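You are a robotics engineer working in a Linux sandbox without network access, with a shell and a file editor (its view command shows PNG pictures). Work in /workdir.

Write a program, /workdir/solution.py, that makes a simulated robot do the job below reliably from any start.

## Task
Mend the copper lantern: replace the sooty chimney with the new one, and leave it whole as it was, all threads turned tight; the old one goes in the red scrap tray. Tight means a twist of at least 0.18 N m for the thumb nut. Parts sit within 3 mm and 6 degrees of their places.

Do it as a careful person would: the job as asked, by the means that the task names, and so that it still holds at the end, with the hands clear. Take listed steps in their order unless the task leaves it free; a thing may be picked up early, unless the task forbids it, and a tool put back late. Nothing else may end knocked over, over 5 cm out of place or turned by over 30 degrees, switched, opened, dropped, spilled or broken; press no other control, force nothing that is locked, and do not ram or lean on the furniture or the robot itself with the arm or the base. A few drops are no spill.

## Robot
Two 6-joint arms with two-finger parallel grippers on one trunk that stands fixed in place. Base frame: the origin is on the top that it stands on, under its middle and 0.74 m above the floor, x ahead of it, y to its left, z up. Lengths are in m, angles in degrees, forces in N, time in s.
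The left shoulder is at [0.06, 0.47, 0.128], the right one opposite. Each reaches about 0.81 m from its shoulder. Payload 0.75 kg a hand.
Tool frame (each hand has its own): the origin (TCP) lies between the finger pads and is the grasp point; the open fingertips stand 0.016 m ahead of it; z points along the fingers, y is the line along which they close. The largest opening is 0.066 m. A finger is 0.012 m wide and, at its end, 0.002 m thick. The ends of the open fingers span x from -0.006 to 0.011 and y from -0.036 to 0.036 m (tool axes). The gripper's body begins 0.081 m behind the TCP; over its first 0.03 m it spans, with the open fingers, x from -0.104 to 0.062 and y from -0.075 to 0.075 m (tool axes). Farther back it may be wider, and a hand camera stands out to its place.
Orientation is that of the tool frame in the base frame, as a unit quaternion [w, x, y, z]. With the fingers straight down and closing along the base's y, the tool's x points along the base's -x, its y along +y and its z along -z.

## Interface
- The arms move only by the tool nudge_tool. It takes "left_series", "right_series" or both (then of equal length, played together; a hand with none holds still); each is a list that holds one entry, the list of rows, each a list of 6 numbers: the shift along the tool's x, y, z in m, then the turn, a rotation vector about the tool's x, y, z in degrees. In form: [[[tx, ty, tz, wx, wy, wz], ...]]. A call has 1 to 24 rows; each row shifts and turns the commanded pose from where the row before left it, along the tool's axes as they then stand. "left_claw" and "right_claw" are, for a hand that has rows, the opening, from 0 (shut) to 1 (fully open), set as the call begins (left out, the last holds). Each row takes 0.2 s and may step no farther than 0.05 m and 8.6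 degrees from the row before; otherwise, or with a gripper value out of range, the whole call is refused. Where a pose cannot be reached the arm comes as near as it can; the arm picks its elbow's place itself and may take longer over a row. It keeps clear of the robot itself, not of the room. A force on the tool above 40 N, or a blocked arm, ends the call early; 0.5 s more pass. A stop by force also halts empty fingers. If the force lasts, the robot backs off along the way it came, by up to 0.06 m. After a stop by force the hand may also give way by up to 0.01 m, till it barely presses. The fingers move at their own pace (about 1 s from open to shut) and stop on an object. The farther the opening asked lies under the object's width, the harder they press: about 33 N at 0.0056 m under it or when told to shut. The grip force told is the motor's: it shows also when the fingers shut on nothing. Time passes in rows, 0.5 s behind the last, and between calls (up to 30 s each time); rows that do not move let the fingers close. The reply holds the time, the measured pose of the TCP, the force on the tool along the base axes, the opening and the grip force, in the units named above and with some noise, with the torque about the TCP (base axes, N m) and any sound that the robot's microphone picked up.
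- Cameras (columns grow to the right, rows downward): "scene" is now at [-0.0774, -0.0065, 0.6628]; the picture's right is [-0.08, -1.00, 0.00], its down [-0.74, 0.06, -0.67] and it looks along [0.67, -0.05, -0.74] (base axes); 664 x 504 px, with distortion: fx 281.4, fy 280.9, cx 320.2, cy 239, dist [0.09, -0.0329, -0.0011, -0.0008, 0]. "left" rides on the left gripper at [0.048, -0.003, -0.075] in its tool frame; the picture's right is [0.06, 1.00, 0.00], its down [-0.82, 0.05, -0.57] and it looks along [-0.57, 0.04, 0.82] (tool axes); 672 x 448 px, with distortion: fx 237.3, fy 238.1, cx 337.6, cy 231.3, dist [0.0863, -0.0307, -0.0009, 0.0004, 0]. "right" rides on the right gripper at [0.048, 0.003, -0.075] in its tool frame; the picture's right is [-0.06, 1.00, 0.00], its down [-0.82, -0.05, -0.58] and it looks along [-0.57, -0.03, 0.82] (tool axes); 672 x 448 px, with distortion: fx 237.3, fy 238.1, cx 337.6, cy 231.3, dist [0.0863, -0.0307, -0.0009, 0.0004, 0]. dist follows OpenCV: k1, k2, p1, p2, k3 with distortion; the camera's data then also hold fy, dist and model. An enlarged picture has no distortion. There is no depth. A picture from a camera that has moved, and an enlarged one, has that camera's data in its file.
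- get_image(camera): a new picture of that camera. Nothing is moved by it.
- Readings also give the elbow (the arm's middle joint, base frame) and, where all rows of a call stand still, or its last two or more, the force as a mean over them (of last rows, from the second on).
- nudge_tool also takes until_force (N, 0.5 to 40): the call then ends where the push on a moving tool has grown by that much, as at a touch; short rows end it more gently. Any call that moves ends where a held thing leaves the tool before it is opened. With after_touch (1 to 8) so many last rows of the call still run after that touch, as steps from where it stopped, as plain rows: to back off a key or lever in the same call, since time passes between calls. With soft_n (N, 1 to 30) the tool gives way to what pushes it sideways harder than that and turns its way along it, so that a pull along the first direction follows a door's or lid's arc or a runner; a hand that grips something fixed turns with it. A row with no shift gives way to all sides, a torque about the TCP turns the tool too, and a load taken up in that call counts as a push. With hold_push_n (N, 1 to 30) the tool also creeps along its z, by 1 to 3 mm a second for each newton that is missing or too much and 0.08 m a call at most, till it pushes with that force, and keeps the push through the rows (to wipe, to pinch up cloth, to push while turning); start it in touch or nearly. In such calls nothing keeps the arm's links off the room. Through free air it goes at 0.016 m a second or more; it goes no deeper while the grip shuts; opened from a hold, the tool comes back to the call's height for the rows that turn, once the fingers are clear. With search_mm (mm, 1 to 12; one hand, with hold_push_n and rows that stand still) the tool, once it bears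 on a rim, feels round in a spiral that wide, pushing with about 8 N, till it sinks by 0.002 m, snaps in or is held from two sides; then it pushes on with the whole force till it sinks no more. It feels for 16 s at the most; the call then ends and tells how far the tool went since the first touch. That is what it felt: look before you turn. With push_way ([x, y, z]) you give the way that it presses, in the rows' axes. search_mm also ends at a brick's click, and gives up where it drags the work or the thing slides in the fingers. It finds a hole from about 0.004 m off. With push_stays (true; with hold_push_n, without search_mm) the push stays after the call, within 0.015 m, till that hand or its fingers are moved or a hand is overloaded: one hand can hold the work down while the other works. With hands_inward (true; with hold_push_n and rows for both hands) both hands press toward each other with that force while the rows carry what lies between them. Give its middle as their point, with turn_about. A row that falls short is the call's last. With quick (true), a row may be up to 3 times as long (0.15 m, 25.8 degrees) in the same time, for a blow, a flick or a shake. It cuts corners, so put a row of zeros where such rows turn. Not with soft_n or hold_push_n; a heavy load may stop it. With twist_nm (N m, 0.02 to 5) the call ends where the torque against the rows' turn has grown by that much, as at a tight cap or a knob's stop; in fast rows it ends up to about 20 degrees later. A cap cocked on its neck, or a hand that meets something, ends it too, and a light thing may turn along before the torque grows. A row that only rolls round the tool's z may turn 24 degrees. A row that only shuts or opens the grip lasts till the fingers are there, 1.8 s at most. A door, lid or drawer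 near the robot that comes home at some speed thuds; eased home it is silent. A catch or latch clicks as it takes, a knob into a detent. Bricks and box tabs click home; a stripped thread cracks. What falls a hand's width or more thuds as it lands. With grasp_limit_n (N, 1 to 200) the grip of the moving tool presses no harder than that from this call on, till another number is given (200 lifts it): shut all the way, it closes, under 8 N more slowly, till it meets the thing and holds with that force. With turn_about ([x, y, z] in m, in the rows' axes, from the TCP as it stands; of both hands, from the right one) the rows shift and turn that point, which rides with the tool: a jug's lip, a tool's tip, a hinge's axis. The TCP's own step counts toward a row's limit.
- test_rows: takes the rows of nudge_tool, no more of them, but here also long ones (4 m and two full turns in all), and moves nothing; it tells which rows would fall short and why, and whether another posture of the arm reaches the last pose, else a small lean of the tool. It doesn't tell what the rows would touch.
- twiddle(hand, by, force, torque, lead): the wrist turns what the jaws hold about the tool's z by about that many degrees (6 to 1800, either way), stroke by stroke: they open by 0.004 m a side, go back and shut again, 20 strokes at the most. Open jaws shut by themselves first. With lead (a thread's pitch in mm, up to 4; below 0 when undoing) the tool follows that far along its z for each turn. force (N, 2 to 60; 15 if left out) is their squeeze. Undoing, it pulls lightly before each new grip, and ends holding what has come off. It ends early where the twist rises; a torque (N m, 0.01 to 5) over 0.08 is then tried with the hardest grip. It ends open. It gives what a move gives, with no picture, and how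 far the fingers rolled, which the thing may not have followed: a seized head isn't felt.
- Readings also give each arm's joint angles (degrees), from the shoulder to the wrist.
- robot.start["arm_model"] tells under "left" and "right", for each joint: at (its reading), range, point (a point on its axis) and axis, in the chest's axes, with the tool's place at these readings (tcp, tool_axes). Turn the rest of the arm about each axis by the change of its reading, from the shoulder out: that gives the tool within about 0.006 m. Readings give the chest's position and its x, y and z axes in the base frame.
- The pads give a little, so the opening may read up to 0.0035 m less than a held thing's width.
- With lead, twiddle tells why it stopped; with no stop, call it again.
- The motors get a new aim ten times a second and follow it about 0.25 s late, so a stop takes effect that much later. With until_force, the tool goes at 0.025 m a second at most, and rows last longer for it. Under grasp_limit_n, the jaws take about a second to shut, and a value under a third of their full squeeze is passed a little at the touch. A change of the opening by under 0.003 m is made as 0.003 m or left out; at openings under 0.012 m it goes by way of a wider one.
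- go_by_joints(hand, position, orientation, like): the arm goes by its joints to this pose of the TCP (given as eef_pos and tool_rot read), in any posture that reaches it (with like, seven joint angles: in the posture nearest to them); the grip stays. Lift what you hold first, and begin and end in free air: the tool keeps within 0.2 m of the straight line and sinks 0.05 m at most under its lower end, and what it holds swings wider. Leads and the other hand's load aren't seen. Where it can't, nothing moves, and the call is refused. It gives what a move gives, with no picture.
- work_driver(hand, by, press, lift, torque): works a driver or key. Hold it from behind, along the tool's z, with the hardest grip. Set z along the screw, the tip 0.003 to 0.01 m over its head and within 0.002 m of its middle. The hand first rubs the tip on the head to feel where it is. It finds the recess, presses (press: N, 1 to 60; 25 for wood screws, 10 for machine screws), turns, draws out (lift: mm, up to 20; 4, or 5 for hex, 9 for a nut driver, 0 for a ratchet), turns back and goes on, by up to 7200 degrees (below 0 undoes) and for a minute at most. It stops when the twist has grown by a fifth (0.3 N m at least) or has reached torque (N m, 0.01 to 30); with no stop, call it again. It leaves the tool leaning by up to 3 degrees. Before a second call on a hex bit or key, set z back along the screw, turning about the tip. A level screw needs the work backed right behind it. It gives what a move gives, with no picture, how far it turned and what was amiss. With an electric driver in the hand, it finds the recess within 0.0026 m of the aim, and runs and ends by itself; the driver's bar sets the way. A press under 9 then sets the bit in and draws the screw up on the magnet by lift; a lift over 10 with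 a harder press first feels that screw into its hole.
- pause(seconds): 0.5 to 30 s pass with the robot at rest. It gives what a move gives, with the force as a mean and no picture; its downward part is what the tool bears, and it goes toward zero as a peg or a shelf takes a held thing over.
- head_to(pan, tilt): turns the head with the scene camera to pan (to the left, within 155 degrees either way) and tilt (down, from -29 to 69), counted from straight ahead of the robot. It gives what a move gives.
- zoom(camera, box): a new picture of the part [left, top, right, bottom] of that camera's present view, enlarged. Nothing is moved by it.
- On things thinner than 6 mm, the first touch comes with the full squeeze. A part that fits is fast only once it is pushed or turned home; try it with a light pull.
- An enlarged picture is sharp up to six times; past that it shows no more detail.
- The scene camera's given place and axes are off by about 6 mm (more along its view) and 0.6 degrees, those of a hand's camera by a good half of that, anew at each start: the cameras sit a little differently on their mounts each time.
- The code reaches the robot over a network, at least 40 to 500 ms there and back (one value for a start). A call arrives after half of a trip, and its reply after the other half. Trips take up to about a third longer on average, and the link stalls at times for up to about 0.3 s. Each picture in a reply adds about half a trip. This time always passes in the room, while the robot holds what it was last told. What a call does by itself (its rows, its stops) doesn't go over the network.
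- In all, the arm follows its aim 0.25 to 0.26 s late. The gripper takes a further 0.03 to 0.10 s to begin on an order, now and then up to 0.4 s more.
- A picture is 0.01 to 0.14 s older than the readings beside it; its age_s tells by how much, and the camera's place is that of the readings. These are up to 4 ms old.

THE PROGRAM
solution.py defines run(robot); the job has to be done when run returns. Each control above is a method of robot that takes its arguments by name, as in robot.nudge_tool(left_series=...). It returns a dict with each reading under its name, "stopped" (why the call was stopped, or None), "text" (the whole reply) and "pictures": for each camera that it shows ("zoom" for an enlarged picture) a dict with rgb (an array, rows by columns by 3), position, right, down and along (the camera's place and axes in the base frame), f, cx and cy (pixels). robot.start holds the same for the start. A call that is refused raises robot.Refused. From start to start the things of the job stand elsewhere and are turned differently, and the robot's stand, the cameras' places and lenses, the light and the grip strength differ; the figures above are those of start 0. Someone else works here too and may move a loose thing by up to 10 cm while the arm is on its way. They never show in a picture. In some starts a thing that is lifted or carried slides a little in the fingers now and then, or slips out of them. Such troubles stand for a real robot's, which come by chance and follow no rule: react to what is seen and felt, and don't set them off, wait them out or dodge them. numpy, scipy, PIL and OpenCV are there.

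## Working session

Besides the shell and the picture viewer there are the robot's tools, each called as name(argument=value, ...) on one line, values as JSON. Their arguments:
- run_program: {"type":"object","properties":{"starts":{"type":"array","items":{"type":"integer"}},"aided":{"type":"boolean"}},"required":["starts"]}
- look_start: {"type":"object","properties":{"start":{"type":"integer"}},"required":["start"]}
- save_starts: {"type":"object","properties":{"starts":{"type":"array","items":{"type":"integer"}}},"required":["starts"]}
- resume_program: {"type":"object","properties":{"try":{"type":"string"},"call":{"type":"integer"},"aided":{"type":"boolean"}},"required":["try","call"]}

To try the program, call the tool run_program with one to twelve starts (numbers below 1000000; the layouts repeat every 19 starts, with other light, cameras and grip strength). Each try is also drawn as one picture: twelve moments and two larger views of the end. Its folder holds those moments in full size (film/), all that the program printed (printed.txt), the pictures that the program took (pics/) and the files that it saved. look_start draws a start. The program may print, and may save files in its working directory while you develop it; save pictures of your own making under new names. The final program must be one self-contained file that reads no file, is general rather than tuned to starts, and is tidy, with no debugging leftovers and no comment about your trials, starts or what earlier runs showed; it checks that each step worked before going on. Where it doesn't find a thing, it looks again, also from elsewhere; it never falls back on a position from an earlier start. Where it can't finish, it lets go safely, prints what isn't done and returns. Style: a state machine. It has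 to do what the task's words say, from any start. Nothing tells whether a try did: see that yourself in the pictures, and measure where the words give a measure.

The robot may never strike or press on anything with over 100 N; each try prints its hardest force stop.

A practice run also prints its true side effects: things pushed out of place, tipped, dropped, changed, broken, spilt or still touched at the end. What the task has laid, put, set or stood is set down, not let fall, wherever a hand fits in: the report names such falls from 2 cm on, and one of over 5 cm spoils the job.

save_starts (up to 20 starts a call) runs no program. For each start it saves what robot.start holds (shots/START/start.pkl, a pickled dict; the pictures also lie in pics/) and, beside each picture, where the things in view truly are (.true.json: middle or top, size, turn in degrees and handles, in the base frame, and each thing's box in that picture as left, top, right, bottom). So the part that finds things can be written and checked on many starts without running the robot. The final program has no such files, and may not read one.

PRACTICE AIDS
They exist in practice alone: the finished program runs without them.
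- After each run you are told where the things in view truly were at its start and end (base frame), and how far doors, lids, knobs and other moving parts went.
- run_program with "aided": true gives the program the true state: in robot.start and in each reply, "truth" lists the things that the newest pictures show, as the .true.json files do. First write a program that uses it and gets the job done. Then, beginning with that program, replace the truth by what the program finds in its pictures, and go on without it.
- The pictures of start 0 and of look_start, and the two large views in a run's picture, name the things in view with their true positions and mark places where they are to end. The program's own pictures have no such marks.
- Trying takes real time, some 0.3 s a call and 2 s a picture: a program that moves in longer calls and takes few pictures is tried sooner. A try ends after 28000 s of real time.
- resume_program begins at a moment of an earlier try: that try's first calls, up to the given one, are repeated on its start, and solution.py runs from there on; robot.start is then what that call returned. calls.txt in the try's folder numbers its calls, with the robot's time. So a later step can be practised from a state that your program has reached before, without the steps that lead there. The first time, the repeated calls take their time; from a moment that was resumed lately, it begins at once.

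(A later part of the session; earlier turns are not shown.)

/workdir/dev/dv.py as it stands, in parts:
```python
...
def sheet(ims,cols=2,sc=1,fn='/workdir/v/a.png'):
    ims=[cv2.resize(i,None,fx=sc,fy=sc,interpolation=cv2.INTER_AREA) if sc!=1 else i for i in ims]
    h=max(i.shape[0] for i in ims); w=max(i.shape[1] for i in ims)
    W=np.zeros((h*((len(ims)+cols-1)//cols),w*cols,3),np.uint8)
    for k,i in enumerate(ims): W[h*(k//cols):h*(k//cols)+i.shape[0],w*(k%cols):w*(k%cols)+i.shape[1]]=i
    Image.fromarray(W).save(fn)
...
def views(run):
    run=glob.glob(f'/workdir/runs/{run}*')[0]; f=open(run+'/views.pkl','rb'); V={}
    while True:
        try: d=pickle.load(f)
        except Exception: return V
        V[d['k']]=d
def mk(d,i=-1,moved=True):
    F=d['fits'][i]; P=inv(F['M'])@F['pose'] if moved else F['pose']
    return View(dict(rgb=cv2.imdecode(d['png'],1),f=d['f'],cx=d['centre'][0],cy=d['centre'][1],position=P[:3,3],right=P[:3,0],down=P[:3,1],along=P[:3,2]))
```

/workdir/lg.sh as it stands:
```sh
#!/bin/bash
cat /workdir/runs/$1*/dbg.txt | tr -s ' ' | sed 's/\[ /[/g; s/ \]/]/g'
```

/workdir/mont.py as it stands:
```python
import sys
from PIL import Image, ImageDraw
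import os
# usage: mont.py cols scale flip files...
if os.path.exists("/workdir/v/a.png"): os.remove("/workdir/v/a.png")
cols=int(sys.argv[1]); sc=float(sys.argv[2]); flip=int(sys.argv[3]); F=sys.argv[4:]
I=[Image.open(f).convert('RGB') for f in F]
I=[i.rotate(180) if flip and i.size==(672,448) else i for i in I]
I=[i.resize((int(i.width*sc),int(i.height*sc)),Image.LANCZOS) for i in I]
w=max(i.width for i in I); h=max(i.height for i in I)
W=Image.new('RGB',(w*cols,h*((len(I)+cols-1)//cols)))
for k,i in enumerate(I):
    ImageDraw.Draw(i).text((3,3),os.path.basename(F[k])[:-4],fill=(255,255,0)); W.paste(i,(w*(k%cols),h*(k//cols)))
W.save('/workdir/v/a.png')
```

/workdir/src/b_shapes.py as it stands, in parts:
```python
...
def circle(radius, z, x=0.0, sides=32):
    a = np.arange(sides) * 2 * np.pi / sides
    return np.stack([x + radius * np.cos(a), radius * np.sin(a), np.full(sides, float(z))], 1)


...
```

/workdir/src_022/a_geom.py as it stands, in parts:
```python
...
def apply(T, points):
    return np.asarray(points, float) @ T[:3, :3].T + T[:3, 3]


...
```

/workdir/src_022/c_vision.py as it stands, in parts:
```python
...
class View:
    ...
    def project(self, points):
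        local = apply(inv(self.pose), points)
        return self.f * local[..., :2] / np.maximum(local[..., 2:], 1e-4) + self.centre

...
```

```bash
cd /workdir; ./lg.sh 027 | grep -v "^ #\|fit \|travel [0-9]\|twist\|KEEP\|true" | sed 's/skew.*held/held/' | cut -c1-150 | head -120
```

```text
===== PUT_ON 530.6 cpu 1
PICK new chimney [270. 97. 10.] yaw 0 lean 20
 look new chimney [270. 96.6 10.] -0.3 rise -3.2 skew [-0.3 -2.3 0.]
 look new chimney [269.8 97. 10.] -0.8 rise -3.0 skew [-0.3 -2.3 0.]
===== PUT_ON 548.2 cpu 4
PLACE new chimney [391. -165. 10.] None yaw 0
 look new chimney [391.1 -164.7 10.] -27.9 rise -0.2 skew [-1. -2. 0.]
===== PUT_ON 570.0 cpu 7
PICK new chimney [391. -165. 10.] yaw -1 lean 0
 look new chimney [390. -163.9 10.] -28.8 rise -3.0 skew [-0.7 -2. 0.]
 look new chimney [390.1 -164. 10.] -29.6 rise -2.5 skew [-0.6 -2. 0.]
===== PUT_ON 588.9 cpu 10
PLACE new chimney [0. 0. 38.] lantern yaw 10
 look lantern [256.7 -76.1 10.] 43.4 rise -3.9 held [4.8 0.9 71.8] [-0.5 -0.9] to seat [-1.2 1. 37.2]
 look lantern [256.1 -75.8 10.] 43.1 rise -2.9 held [4.9 1. 71.8] [-0.6 -1.] to seat [-0.8 -0.4 15.6]
 look lantern [256.6 -75.8 10.] 43.6 rise -3.8 held [4.8 1. 71.8] [-0.5 -1.] to seat [0.9 0.2 10.1]
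 look lantern [256.4 -75.8 10.] 43.4 rise -3.2 held [4.6 1. 71.8] [-0.3 -1.] to seat [1.3 0.2 16.9]
 look lantern [257. -75.4 10.] 43.9 rise -3.2 held [7. 1. 71.5] [-2.3 -1.] to seat [-1.8 -0.3 1.4]
 look new chimney [255.7 -77.5 49.4] 43.3 rise -3.6 skew [-0.1 -2. 0.] local [-1.6 -0.5 1.4] 0.4
===== PUT_ON 626.6 cpu 14
PICK globe [98. -256. 10.] yaw -2 lean 0
 look globe [98.4 -255.9 10.] 54.2 rise -2.0 skew [0.2 -2.1 0.]
 look globe [98.1 -255.5 10.] 56.4 rise -2.0 skew [0.2 -2.1 0.]
===== PUT_ON 643.1 cpu 17
PLACE globe [0. 0. 38.] lantern yaw 0
 look lantern [256.1 -77.2 10.] 44.1 rise -3.2 held [3.6 0. 94.4] [-1.7 -0.1] to seat [-0.1 -1.2 71.7]
 look lantern [256.4 -75.8 10.] 43.6 rise -3.7 held [5.3 -0.3 99.6] [-2.8 0.1] to seat [-3.3 -2.1 9.6]
 look lantern [256.6 -75.6 10.] 43.6 rise -3.7 held [6.7 -0.2 99.5] [-3.7 0.] to seat [-0.4 0.2 -0.9]
 look globe [256.7 -75.9 47.7] 44.0 rise -3.0 skew [-0.1 -2.2 0.] local [-0. 0. -0.3] 0.3
===== PUT_ON 675.7 cpu 21
PICK cowl [2. -207. 10.] yaw 0 lean 0
 look cowl [2.2 -207.2 10.] 81.0 rise -4.2 skew [0.7 -1.7 -0.]
 look cowl [2.1 -206.9 10.] 79.6 rise -4.2 skew [0.8 -1.6 -0.]
===== PUT_ON 694.5 cpu 24
PLACE cowl [0. 0. 122.] lantern yaw 0
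 look lantern [256.6 -76.2 10.] 43.8 rise -3.8 held [3.5 -0.1 35.1] [0.2 0.1] to seat [1.7 -3.8 19.1]
 look lantern [256.1 -76. 10.] 43.9 rise -3.3 held [3.5 -0.1 35.1] [0.2 0.1] to seat [-0.1 0.3 11.8]
 look lantern [256.5 -75.8 10.] 43.8 rise -3.4 held [3.2 -0.1 35.1] [0.9 0.] to seat [-0.8 0.2 -0.5]
 look cowl [255.6 -76.7 131.8] 44.4 rise -3.7 skew [-0.1 -2. 0.] local [-1.2 0.4 -0.2] 0.4
===== PUT_ON 720.7 cpu 30
PICK yoke [203. -274. 10.] yaw 1 lean 0
 look yoke [201.5 -273.6 10.] 54.6 rise -3.0 skew [0.7 -2.4 -0.]
 look yoke [202.1 -273. 10.] 54.4 rise -2.2 skew [0.8 -2.4 -0.]
===== PUT_ON 736.8 cpu 32
PLACE yoke [0. 0. 162.] lantern yaw -20
 look lantern [259.7 -78.5 10.] 44.3 rise -2.3 held [2.8 -0.2 18.6] [3. 0.6] to seat [-1.5 5. 25.7]
 look lantern [260.4 -78.1 10.] 44.0 rise -2.7 held [2.8 -0.2 18.7] [3.1 0.9] to seat [-0.5 0. 19.9]
 look lantern [260.6 -77.8 10.] 43.7 rise -2.8 held [2.6 -0.2 18.6] [4.9 0.8] to seat [0.2 -0.2 16.]
 look lantern [260.4 -78.1 10.] 43.8 rise -2.9 held [2.7 -0.3 18.7] [5. 0.8] to seat [0.2 0.3 20.8]
 look lantern [259.7 -78.1 10.] 43.8 rise -2.7 held [2.9 -0.2 18.2] [6.8 1.] to seat [0.1 -0.2 16.7]
 look lantern [260. -78.1 10.] 43.8 rise -3.1 held [2.7 -0. 16.8] [5.2 1.1] to seat [-0.3 -0.7 22.3]
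 look lantern [259.8 -77.9 10.] 43.6 rise -3.3 held [2.7 -0. 16.7] [5.2 1.1] to seat [-0.2 -0.8 17.8]
 look lantern [259.6 -78.4 10.] 43.5 rise -3.0 held [2.7 -0. 16.7] [5.2 1.1] to seat [1.8 0.1 21.4]
 look lantern [259.6 -78.3 10.] 43.3 rise -2.8 held [2.9 -0.2 18.] [6.7 1.3] to seat [0.6 0.3 16.8]
 look lantern [259.5 -78.5 10.] 43.6 rise -2.9 held [2.6 -0. 16.8] [5. 1.3] to seat [-1.2 0.6 21.1]
 look lantern [256.6 -76.2 10.] 44.0 rise -3.8 held [2.6 -0.2 17.6] [6.5 1.5] to seat [-0.9 -0.8 3.]
 look lantern [260. -79.3 10.] 43.9 rise -3.2 held [2.3 -0.3 18.1] [6.6 1.6] to seat [0.3 2.7 20.1]
 look lantern [260. -79. 10.] 43.9 rise -2.8 held [2.3 -0. 16.4] [6.7 1.5] to seat [0.8 -1.4 18.1]
 look lantern [259.6 -79.1 10.] 43.9 rise -3.3 held [2.2 -0. 16.3] [6.7 1.7] to seat [0.7 1.7 19.5]
 look lantern [256.8 -76.4 10.] 43.9 rise -4.1 held [4. -0.2 17.1] [8.9 1.8] to seat [-0.7 -0.8 3.4]
 look lantern [259.3 -79.6 10.] 43.9 rise -3.1 held [2.5 -0.2 17.6] [8.5 1.9] to seat [-0.4 3.4 22.6]
 look lantern [260.2 -79.4 10.] 43.8 rise -2.9 held [2.5 -0.3 17.6] [10. 2.2] to seat [-3.1 -0.2 16.9]
 look lantern [259.6 -79.6 10.] 43.6 rise -3.4 held [2.2 -0.1 16.4] [8.4 2.2] to seat [3.6 -0.6 21.1]
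 look lantern [260. -79.1 10.] 43.7 rise -3.1 held [2.3 -0.1 16.1] [7.8 2.2] to seat [1.8 -1.2 18.1]
 look lantern [259.7 -79.5 10.] 43.5 rise -3.2 held [2.2 -0.1 16.3] [7.9 2.] to seat [-0.3 2.1 19.7]
 look lantern [256.6 -76.9 10.] 43.8 rise -4.2 held [3.9 0. 15.4] [12.6 2.2] to seat [-1.7 -0.8 1.9]
 look yoke [258.3 -78.2 172.9] 43.6 rise -3.4 skew [-0. -2. 0.] local [0.9 -0.5 0.9] 0.6
===== PUT_ON 915.0 cpu 43
PICK thumb nut [117. -174. 10.] yaw -1 lean 0
 look thumb nut [117.3 -173.9 10.] 118.4 rise -3.1 skew [-0.1 -2. 0.]
 look thumb nut [117.3 -173.6 10.] 118.5 rise -2.7 skew [0.1 -2. 0.]
===== PUT_ON 936.9 cpu 48
PLACE thumb nut [-50. 0. 167.] lantern yaw -2
 look yoke [259. -80.1 172.4] 43.2 rise -2.1 held [2. -0.1 20.9] [0.2 0.2] to seat [-0.6 3.7 40.2] local [0.2 0.7 0.4] 0.7
 look lantern [258.3 -79.7 10.] 43.2 rise -3.4 held [2.2 -0.1 20.7] [-0. 0.3] to seat [-0.6 -0.4 14.3]
 look lantern [258.9 -78.7 10.] 42.8 rise -3.5 held [2. -0.1 20.7] [-0.6 0.5] to seat [-0.6 0.5 4.9]
 look thumb nut [221.8 -113.5 182.2] 45.6 rise -3.4 skew [-0.2 -2.6 0.] local [-0.4 0.6 5.2] 0.1
===== RUN_DOWN 968.5 cpu 54
RUN_DOWN -50
 look thumb nut [222. -113.4 182.8] 46.0 rise -2.8 skew [-0.3 -2.6 0.] local [-0.5 0.5 5.8] 0.1
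 look thumb nut [221.7 -113.1 183.7] 46.1 rise -1.8 skew [-0. -2.7 0.] local [-0.9 0.4 6.7] 0.3
RUN_DOWN: the thumb nut is not between the fingers
===== recover 1136.8
===== survey 1142.3
FIND lantern True [250. -75. 10.] 0
FIND scrap tray True [414. 9. 10.] 0
FIND thumb nut True [326. -233. 10.] 0
 look lantern [259.2 -78.6 10.] 43.9 rise -2.8 skew [-0.2 -2.8 0.]
 look lantern [259.9 -77.8 10.] 43.9 rise -2.8 skew [0. -3. 0.]
===== RUN_DOWN 1163.2 cpu 66
RUN_DOWN -50
 look thumb nut [221.1 -114. 174.8] 52.7 rise -2.9 skew [-0.6 -2.4 0.] local [0.5 0.7 -2.2] 0.1
 look thumb nut [220.8 -113.8 174.4] 52.7 rise -2.9 skew [-0.5 -2.4 0.] local [0.5 0.7 -2.6] 0.2
RUN_DOWN: the thumb nut is not between the fingers
===== recover 1195.9
===== survey 1201.4
FIND lantern True [250. -75. 10.] 0
FIND scrap tray True [414. 9. 10.] 0
FIND thumb nut True [326. -233. 10.] 0
 look lantern [259.5 -78. 10.] 43.7 rise -2.9 skew [-0. -3. 0.]
 look lantern [257.8 -79.6 10.] 43.7 rise -2.9 skew [-0.5 -2.5 0.]
===== RUN_DOWN 1223.7 cpu 76
RUN_DOWN -50
 look thumb nut [221. -114.4 174.2] 52.6 rise -2.9 skew [-0.6 -2.3 0.] local [0.6 0.7 -2.8] 0.1
 look thumb nut [220.9 -113.7 173.7] 52.1 rise -2.9 skew [-0.5 -2.3 0.] local [0.6 0.7 -3.3] 0.1
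RUN_DOWN: stopped in row 2 (right hand): the held thing left the tool; the commanded pose is now the measured one
===== recover 1251.2
===== survey 1256.2
FIND lantern True [245. -77. 10.] 0
FIND scrap tray True [414. 9. 10.] 0
FIND thumb nut True [326. -233. 10.] 0
 look lantern [253.9 -83.3 10.] 47.9 rise -2.4 skew [-0.5 -2.5 0.]
 look lantern [254.8 -82.7 10.] 47.9 rise -2.6 skew [-0.2 -2.7 0.]
===== RUN_DOWN 1273.1 cpu 86
RUN_DOWN -50
 look thumb nut [220.3 -119.2 173.5] 68.3 rise -3.2 skew [-0.7 -2.4 0.] local [0.6 0.9 -3.5] 0.1
 look thumb nut [220.1 -118.9 173.5] 68.3 rise -2.7 skew [-0.6 -2.5 0.] local [0.5 0.9 -3.5] 0.2
RUN_DOWN: stopped in row 2 (right hand): the held thing left the tool; the commanded pose is now the measured one
===== recover 1294.9
===== survey 1299.8
```

```bash
cd /workdir; ./lg.sh 027 | sed -n '/^RUN_DOWN -50/,$p' | awk '/twist/{printf "%s:%s ",$2,$3} /shut\/relax/{printf "\n%s z%s w%s | ",$1,$8,$NF} /^RUN_DOWN/{printf "\n%s",$0} /true/{printf " T%s,%s,%s",$2,$3,$4} /GIVE|Not done/{print}' | cut -c1-230 | head -40; ls runs/027_start13/o*.jpg | wc -l; ./lg.sh 027 | grep -B3 "not between" | grep fit
```

```text
RUN_DOWN -50 T[219,-107,190] T[219,-107,190]
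#752 z205.3] w25.2 | 75:0.04 75:0.058 75:-0.003 75:0.056 
#761 z204.6] w24.8 | 75:0.1 75:0.029 75:0.035 75:0.085 
#771 z204.3] w24.8 | 75:0.074 75:0.057 75:0.074 75:0.07 
#781 z201.7] w24.8 | 75:0.087 75:0.053 75:0.054 75:0.087 
#790 z201.4] w24.8 | 75:0.051 75:0.053 75:0.068 75:0.086 
#800 z201.2] w24.8 | 75:0.047 75:0.092 75:0.075 75:0.084 
#809 z200.5] w24.8 | 30:0.058 30:0.069 30:0.08 30:0.06 30:0.047 30:0.065 30:0.08 30:0.064 30:0.066 30:0.07 
#825 z199.2] w24.8 | 30:0.052 30:0.048 30:0.06 30:0.065 30:0.06 30:0.03 30:0.042 30:0.08 30:0.075 30:0.06 
#840 z198.8] w24.8 | 30:0.053 30:0.031 30:0.078 30:0.07 30:0.074 30:0.049 30:0.058 30:0.075 30:0.06 30:0.066 
#856 z199.7] w24.8 | 30:0.073 30:0.085 30:0.044 30:0.1 30:0.073 30:0.082 30:0.072 30:0.055 30:0.073 30:0.091 
RUN_DOWN: the thumb nut is not between the fingers T[254,-72,100] T[254,-72,100]
RUN_DOWN -50 T[219,-108,182] T[219,-108,182]
#897 z197.3] w24.8 | 30:0.08 30:0.098 30:0.084 30:0.083 30:0.074 30:0.089 30:0.075 30:0.071 30:0.085 30:0.074 
RUN_DOWN: the thumb nut is not between the fingers T[254,-72,100] T[254,-72,100]
RUN_DOWN -50 T[219,-108,181] T[219,-108,181]
#939 z196.] w24.8 | 30:0.079 30:0.089 30:0.099 30:0.122 30:0.075 30:0.162 30:0.095 30:0.157 
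RUN_DOWN: stopped in row 2 (right hand): the held thing left the tool; the commanded pose is now the measured one T[250,-74,100] T[250,-74,100]
RUN_DOWN -50 T[218,-113,181] T[218,-113,181]
#975 z195.1] w25.4 | 30:0.126 30:0.025 
RUN_DOWN: stopped in row 2 (right hand): the held thing left the tool; the commanded pose is now the measured one T[245,-72,100] T[245,-72,100]
RUN_DOWN -50 T[209,-107,181] T[209,-107,181]
#1004 z195.] w24.8 | 30:0.168 30:0.145 
RUN_DOWN: stopped in row 2 (right hand): the held thing left the tool; the commanded pose is now the measured one T[241,-74,100] T[241,-74,100]
RUN_DOWN -50 T[202,-105,181] T[202,-105,181]
#1035 z194.1] w25.6 | 30:0.14 30:0.144 30:0.163 30:0.132 
RUN_DOWN: stopped in row 2 (right hand): the held thing left the tool; the commanded pose is now the measured one T[232,-67,100] T[232,-67,100]
RUN_DOWN -50 T[189,-91,181] T[189,-91,181]
#1068 z195.8] w24.8 | 30:0.183 30:0.077 
RUN_DOWN: stopped in row 2 (right hand): the held thing left the tool; the commanded pose is now the measured oneNot done: the thumb nut is not in its place; the thumb nuts are not tightened.
115
 fit 65 270 0.85 [0.2 0.4 -0. 0. -0. -1.1]
 fit 74 265 0.9 [0. 0.1 -0. -0. -0. -0.5]
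```

```bash
cd /workdir; python - <<'E'
import sys; sys.path[:0]=['/workdir/dev']
from dv import *
V=views('027'); print([(k,d['tag']) for k,d in V.items() if 23<k<38 or 46<k<54])
E
python mont.py 2 1.35 0 runs/027_start13/o0{26,28,36,51}.jpg
```

```text
[(24, 'yoke 0.94'), (25, 'yoke 0.92'), (26, 'lantern 0.86 0.80 0.81'), (27, 'lantern 0.85 0.84 0.84'), (28, 'lantern 0.86 0.84 0.87'), (29, 'lantern 0.86 0.81 0.84'), (30, 'lantern 0.87 0.84 0.84'), (31, 'lantern 0.89 0.83 0.79'), (32, 'lantern 0.89 0.81 0.85'), (33, 'lantern 0.89 0.83 0.82'), (34, 'lantern 0.87 0.81 0.82'), (35, 'lantern 0.89 0.83 0.79'), (36, 'lantern 0.90 0.83 0.82'), (37, 'lantern 0.87 0.79 0.77'), (47, 'yoke 0.83 0.87 0.94'), (48, 'thumb nut 0.97'), (49, 'thumb nut 0.97'), (50, 'yoke 0.95 0.87 0.89 0.91'), (51, 'lantern 0.97 0.84 0.86'), (52, 'lantern 0.97 0.86 0.89'), (53, 'thumb nut 0.86 0.88 0.96')]
```

View /workdir/v/a.png

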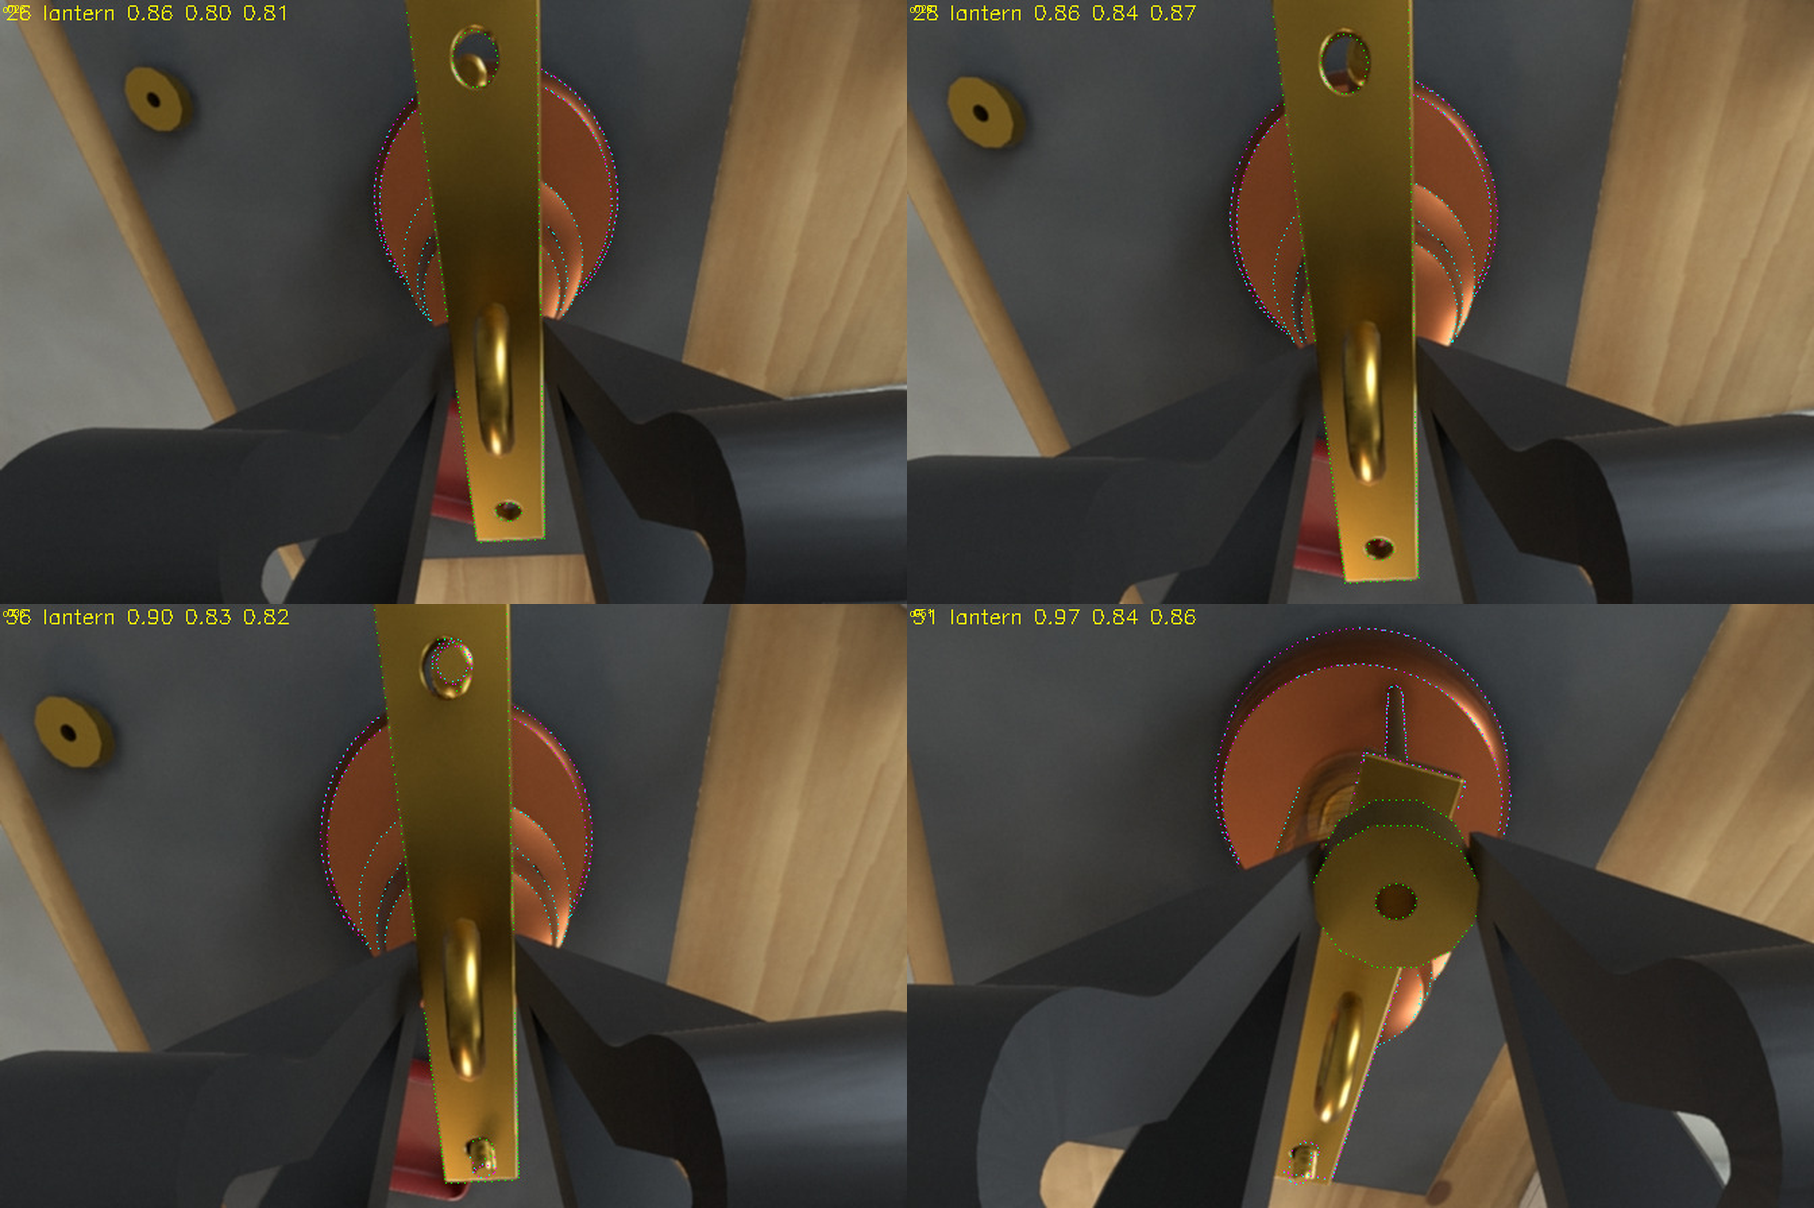

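```bash
cd /workdir; cat > /tmp/y.py <<'E'
import sys; sys.path[:0]=['/workdir/dev']
from dv import *
V=views('027'); ims=[]
for k in (26,27,28,29,30,31,32,33,34,35,36,38):
    d=V[k]; v=mk(d,0); Y=d['fits'][0]['things'][0][1]; c=v.project(apply(Y,[[-.05,0,.005],[.05,0,.005]])); c=c[c[:,1].argmin()].astype(int)
    im=np.pad(v.rgb,((40,40),(40,40),(0,0)))[c[1]+5:c[1]+75,c[0]+5:c[0]+75]; im=cv2.resize(np.clip(im*1.5,0,255).astype(np.uint8),None,fx=4,fy=4,interpolation=cv2.INTER_CUBIC)
    for i,col in ((1,(0,255,255)),(2,(255,0,255))):
        v=mk(d,i); T=d['fits'][i]['things'][0][1]
        for u in (v.project(apply(T,circle(2.87,176.8,-50,20)*MM))-c+35.5)*4: cv2.circle(im,tuple(u.astype(int).tolist()),1,col,-1)
    cv2.putText(im,str(k),(3,14),0,.5,(255,255,255)); ims.append(im)
sheet(ims,6)
E
python /tmp/y.py
```

```text
(no output)
```

View /workdir/v/a.png

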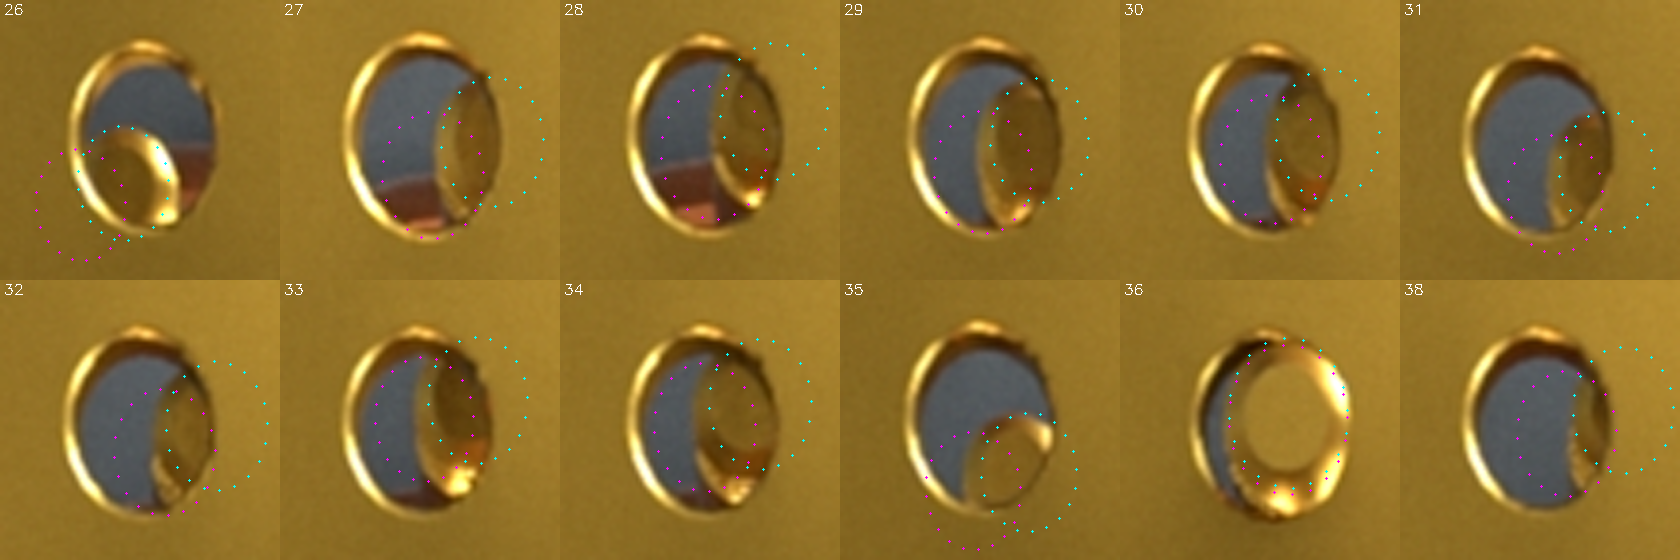

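```bash
cd /workdir; ls; wc -l src/*; cat src/g_job.py
```

```text
build.py
dev
full.py
last.sh
lg.sh
mont.py
pics
runs
shots
solution.py
src
src_022
start0
t.py
tab.py
v
      0 src/__pycache__
     85 src/a_geom.py
    123 src/b_shapes.py
    192 src/c_vision.py
    209 src/d_arm.py
    192 src/e_world.py
    480 src/f_hand.py
    373 src/g_job.py
   1654 total
from f_hand import *
# ----------------------------------------------------------------------------
# The job
# ----------------------------------------------------------------------------

MOST_STEPS, MOST_TRIES = 160, 5


class State(Enum):
    PREPARE = auto()
    SURVEY = auto()
    DECIDE = auto()
    DRAW_NEAR = auto()
    TAKE_OFF = auto()
    SET_ASIDE = auto()
    SCRAP = auto()
    PUT_ON = auto()
    RUN_DOWN = auto()
    TIGHTEN = auto()
    PUT_BACK = auto()
    CHECK = auto()
    RECOVER = auto()
    GIVE_UP = auto()
    END = auto()


class Job:
    """The state machine. Each state is a method that gives the next state; most go back to DECIDE."""

    def __init__(self, robot):
        self.robot, self.world = robot, World()
        self.head = Camera(robot, "scene")
        self.hand, other = (Hand(robot, name, self.world) for name in ("right", "left"))
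        self.hand.other, other.other = other, self.hand
        self.ready = self.regrip = False
        self.home = None
        self.drags = {}
        self.tightened = []
        self.troubles = Counter()

    def run(self, state=State.PREPARE):
        steps = 0
        while state is not State.END:
            steps += 1
            try:
                state = getattr(self, state.name.lower())() if steps < MOST_STEPS else self.give_up()
            except (Trouble, self.robot.Refused) as trouble:
                print(f"{state.name}: {trouble}")
                self.troubles[str(trouble)] += 1
                hopeless = self.troubles[str(trouble)] >= MOST_TRIES or sum(self.troubles.values()) >= 5 * MOST_TRIES
                state = State.GIVE_UP if hopeless else State.RECOVER

    # States

    def prepare(self):
        """Takes both arms out of the head's view, finds the board and readies the arm that is nearer to it."""
        hands = self.hand, self.hand.other
        for hand in hands:
            self.park(hand)
        boards = (find_board(self.turn_head(pan)) for pan in (0, -35, 35))
        self.world.board = next((board for board in boards if board is not None), None)
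        if self.world.board is None:
            raise Trouble("the work board is not in sight")
        self.hand = min(hands, key=lambda hand: norm(hand.chain.shoulder - self.world.board[:3, 3]))
        self.hand.resync()
        self.hand.calibrate()
        self.ready = True
        return State.SURVEY

    def survey(self):
        """Finds all loose things anew: with the head, and what that misses with the hand's camera from several sides."""
        world, hand, foot = self.world, self.hand, self.world.foot
        self.park(hand)
        sought = [part for part in world.parts if (part.base is None or part.doubted) and part is not hand.held]
        strays = [part for part in sought if part.entry and (not part.known or part.base is foot)]
        for part in sought:
            part.put(None)
        search = Search(world, self.head)
        seen = [part for part in sought if search.find(part)]
        if foot.known:
            self.inspect(seen)
            for part in strays:
                self.seek_in_lantern(part)
        for x in (0.0, 0.17, -0.17):
            if not all(part.known for part in sought):
                self.overlook(apply(world.board, [x, 0, 0]), 0.33, 0.13)
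                search = Search(world, hand, hand.fingers(hand.tool, hand.width))
                for part in sought:
                    if not part.known:
                        search.find(part)
        if world.old.known and world.old.base is None and world.in_tray(apply(world.old.pose, CHIMNEY.middle)):
            world.old.put(inv(world.tray.pose) @ world.old.pose, world.tray)
        for part in sought:
            if not part.known and part is not world.old:
                raise Trouble(f"the {part.name} is nowhere to be seen")
        return State.DECIDE

    def decide(self):
        world, held = self.world, self.hand.held
        self.glance()
        part, in_the_way = self.next_part()
        slack = self.next_slack()
        if held and (self.regrip or in_the_way or held not in (part, world.old)):
            self.regrip = False
            return State.SET_ASIDE
        if held:
            return State.PUT_ON if held is part else State.SCRAP
        if (part or slack) and not self.handy(world.foot.pose, 32 * MM):
            return State.DRAW_NEAR
        if in_the_way:
            return State.TAKE_OFF
        if world.old.known and world.old.base is not world.tray:
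            return State.SCRAP
        if any(self.seated(nut) and nut not in self.drags for nut in world.nuts):
            return State.RUN_DOWN
        if part:
            return State.PUT_ON
        if slack:
            return State.TIGHTEN
        return State.PUT_BACK if self.away() else State.CHECK

    def draw_near(self):
        """Slides the lantern to a nearby free place within good reach, out of the way to the farthest thing."""
        world, hand = self.world, self.hand
        start, obstacles = world.foot.pose, hand.obstacles(world.foot)
        out = unit((start[:3, 3] - hand.chain.shoulder) * FLAT)
        far = unit(max(((p.pose[:3, 3] - hand.chain.shoulder) * FLAT for p in (world.new, world.tray)), key=norm))

        def cost(shift):
            off_line = abs(np.cross(far, start[:3, 3] + shift - hand.chain.shoulder)[2])
            return norm(shift) + norm(np.cross(out, shift)) + 2 * max(0.0, 25 * MM - off_line)

        def room(place):
            joints = hand.chain.inverse(hand.as_read(hand.at_rod(place) @ pose([0, 0, -15 * MM])))
            if joints is None:
                return 0.0
            return clearance(hand.body(joints, world.foot.opening) + [(FOOT, shifted(place, 20 * MM * UP))], obstacles)

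        def free(shift):
            return (self.handy(shifted(start, shift), 48 * MM) and world.inset(start[:3, 3] + shift) > 85 * MM
                    and all(room(shifted(start, share * shift)) > (4 + 14 * share) * MM for share in (1, 0.75, 0.5, 0.25)))

        shift = next(filter(free, sorted(grid(0.4, 0.4, 10 * MM), key=cost)), None)
        if shift is None:
            raise Trouble("the lantern cannot be brought within reach")
        if self.home is None:
            self.home = start
        hand.pull(shifted(start, shift))
        return State.SURVEY

    def take_off(self):
        part = self.next_part()[1][-1]
        if part.shape is NUT:
            self.drags.pop(part, None)
            self.tightened.clear()
            self.hand.unscrew(part)
        return self.set_aside(part)

    def set_aside(self, part=None):
        part = part or self.hand.held
        if not self.move(part, self.spots(part)):
            raise Trouble(f"there is no way to set the {part.name} aside")
        return State.DECIDE

    def scrap(self):
        return self.deliver(self.world.old, self.tray_spots(), self.world.tray)

    def put_on(self):
        part = self.next_part()[0]
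        return self.deliver(part, [part.seat], self.world.foot)

    def run_down(self):
        nut = next(nut for nut in self.world.nuts if self.seated(nut) and nut not in self.drags)
        self.drags[nut] = self.hand.run_down(nut)
        return State.DECIDE

    def tighten(self):
        nut = self.next_slack()
        if self.hand.tighten(nut, self.drags[nut]) < TIGHT:
            del self.drags[nut]
            raise Trouble("a thumb nut does not come tight")
        self.tightened.append(nut)
        return State.DECIDE

    def put_back(self):
        self.hand.push(self.home)
        return State.SURVEY

    def check(self):
        """Looks the finished work over."""
        self.world.old.doubted = True
        self.survey()
        if not self.world.old.known:
            raise Trouble("the sooty chimney is nowhere to be seen")
        if self.undone():
            return State.DECIDE
        self.park(self.hand)
        print("The lantern is mended.")
        return State.END

    def recover(self):
        """Gets clear and looks around; a part that is still held is then set down and taken anew."""
        self.hand.back_off()
        self.regrip = self.hand.held is not None
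        return State.SURVEY if self.ready else State.PREPARE

    def give_up(self):
        hand = self.hand
        for step in (hand.back_off, lambda: hand.held and self.set_aside(), hand.unload, lambda: self.park(hand)):
            try:
                step()
            except (Trouble, self.robot.Refused) as trouble:
                print(f"GIVE_UP: {trouble}")
        print("Not done: " + ("; ".join(self.undone()) or "the last check") + ".")
        return State.END

    # How far the work is

    def seated(self, part):
        if part.base is not self.world.foot:
            return False
        miss = gap(part.seat, part.local)
        return (norm(miss[:2]) < 4 * MM and tilt(part.local) < 6 * DEG
                and miss[2] < 3 * MM + THREAD * (part.shape is NUT and part not in self.drags))

    def next_part(self):
        """The lowest part that is not in its place, and the parts that have to come off the lantern for it."""
        world = self.world
        stack = [world.new, world.globe, world.cowl, world.yoke]
        for k, part in enumerate(stack + world.nuts):
            if not self.seated(part):
                over = (stack + world.nuts)[k:] if part in stack else [part]
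                return part, [p for p in over if p.base is world.foot]
        return None, []

    def next_slack(self):
        """The nut to tighten next: one, the other, and the first once more, as the yoke settles."""
        near, far = self.world.nuts
        return (far, near, far, None)[len(self.tightened)]

    def away(self):
        foot = self.world.foot
        return self.home is not None and not (foot.known and norm(gap(foot.pose, self.home)[:2]) < 25 * MM)

    def undone(self):
        world = self.world
        left = [f"the {p.name} is not in its place" for p in [world.new] + world.parts[4:] if not self.seated(p)]
        left += ["the thumb nuts are not tightened"] * (self.next_slack() is not None)
        left += ["the sooty chimney is not in the tray"] * (world.old.base is not world.tray)
        return left + ["the lantern is not back where it stood"] * self.away()

    # Looking around

    def park(self, hand):
        hand.travel(pose(hand.chain.shoulder * FLAT + [0.22, 0, 0.36], fingers_down(0)))

    def turn_head(self, pan):
        self.robot.head_to(pan=pan, tilt=55)
        self.head.lens = View(self.robot.get_image(camera="scene")["pictures"]["scene"])
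        return self.head.lens

    def overlook(self, place, height, short=0.0):
        """Takes the hand to that height over a place, or that far short of it."""
        hand = self.hand
        way = (place - hand.chain.shoulder) * FLAT
        reach = np.clip(norm(way) - short, 0.15, np.sqrt(0.565 ** 2 - (height + 0.08) ** 2))
        hand.travel(pose(place + height * UP + unit(way) * reach - way, fingers_down(bearing(way))))

    def inspect(self, seen):
        """Looks at the lantern from above, and corrects the places that the head saw by what that shows."""
        hand, foot = self.hand, self.world.foot
        before = foot.pose
        self.overlook(before[:3, 3], 0.235 + (hand.held.grip + 15 * MM if hand.held else 0))
        hand.look(foot, 30 * MM)
        hand.look(foot)
        for part in seen:
            if part is not foot:
                part.put(shifted(part.pose, (foot.pose - before)[:3, 3]))

    def seek_in_lantern(self, part):
        """Notes a part as being in the lantern if the hand's camera shows it at or on the rim of its seat."""
        hand, foot = self.hand, self.world.foot
        if any(np.allclose(other.seat, part.seat) and other.shape is part.shape for other in self.world.group(foot)):
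            return
        elsewhere = part.local
        view = hand.picture(apply(foot.pose @ part.seat, part.shape.points), 20 * MM)
        fits = []
        for height in (0, part.entry / 2, part.entry):
            part.put(shifted(part.seat, height * UP), foot)
            fits.append(hand.fit_part(view, part, part.pose, [2 * MM] * 3 + [1 * DEG, 1 * DEG, 3 * DEG], 4 * MM))
        T, share = max(fits, key=lambda fit: fit[1])
        if share > 0.72:
            part.put(inv(foot.pose) @ T, foot)
        else:
            part.put(elsewhere)

    def glance(self):
        """Checks with the head that the loose things which it can see stand where they were."""
        hand = self.hand
        search = Search(self.world, self.head, hand.body(hand.joints, hand.width))
        for part in self.world.parts:
            if part.base is None and part.known and search.misses(part):
                search.find(part)

    # Moving parts

    def handy(self, place, spare):
        """Whether the hand reaches both nuts from straight above, with that much to spare, of a lantern at place."""
        return all(self.hand.chain.spare_reach(place @ nut.seat @ nut.grasp(0, 0)) > spare for nut in self.world.nuts)

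    def spots(self, part):
        """Free places on the board within easy reach, the best first."""
        world = self.world
        taken = np.vstack([apply(T, shape.points) for shape, T in self.hand.obstacles(part)])
        taken = cKDTree(taken[taken[:, 2] < 0.2, :2])
        places = apply(world.board, grid(*BOARD_SIZE - 2 * (part.shape.radius * (not part.round) * 0.7 + 40 * MM), 15 * MM))
        room = taken.query(places[:, :2])[0] - np.linalg.norm(part.shape.points[:, :2], axis=1).max()
        reach = np.linalg.norm((places - self.hand.chain.shoulder) * FLAT, axis=1)
        off_lantern = np.linalg.norm((places - world.foot.pose[:3, 3]) * FLAT, axis=1)
        off_mast = np.linalg.norm(places * FLAT, axis=1)
        cost = (abs(reach - 0.37) + 6 * np.maximum(0.06 - room, 0) + 4 * np.maximum(reach - 0.48, 0)
                + 3 * np.maximum(0.17 - off_lantern, 0) + 3 * np.maximum(0.2 - off_mast, 0))
        chosen = []
        for k in np.argsort(cost):
            if room[k] > 20 * MM and all(norm(places[k] - other) > 35 * MM for other in chosen):
                chosen.append(places[k])
        return [upright(place, self.hand.outward(pose(place))) for place in chosen[:12]]

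    def tray_spots(self):
        """Places on the tray's floor, those that the board supports and that are nearest first."""
        tray = self.world.tray.pose

        def cost(place):
            place = apply(tray, place)
            return norm(place - self.hand.chain.shoulder) + 3 * max(0.0, 20 * MM - self.world.inset(place))

        return [pose(place + TRAY_FLOOR * UP) for place in sorted(grid(64 * MM, 36 * MM, 25 * MM), key=cost)[:4]]

    def move(self, part, goals, base=None):
        """Picks a part up, or sets it down if it is held, for one of these poses on base, the earlier the better.

        Gives False if no grip suits both ends of its way.
        """
        hand, world = self.hand, self.world
        leans = np.radians(range(0, 11 if world.foot in (base, part.base) else 66, 5))
        if hand.held:
            leans = [lean for lean in [np.arctan2(-part.local[0, 2], -part.local[2, 2])] if abs(lean) < leans[-1] + 8 * DEG]
        least, plan = np.inf, None
        for lean in leans:
            cost = 3 * lean + (lean > 2 * DEG)
            if cost < least:
                here, yaw = (0.0, None) if hand.held else hand.stance(part, part.pose, lean, part.lift if part.base else 0)
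                for rank, goal in enumerate(goals):
                    if cost + here + 0.3 * rank < least:
                        there, turn = hand.stance(part, base.pose @ goal if base else goal, lean, part.lift if base else 0)
                        if cost + here + 0.3 * rank + there < least:
                            least, plan = cost + here + 0.3 * rank + there, (yaw, lean, goal, turn)
        if plan:
            yaw, lean, goal, turn = plan
            if hand.held:
                hand.place(goal, turn, base)
                hand.look(part, 10 * MM)
            else:
                hand.pick(part, yaw, lean)
        return plan is not None

    def deliver(self, part, goals, base):
        """Takes a part on toward a pose on base, by way of the board if one grip won't do."""
        return State.DECIDE if self.move(part, goals, base) else self.set_aside(part)


def run(robot):
    Job(robot).run()wc: src/__pycache__: Is a directory
```

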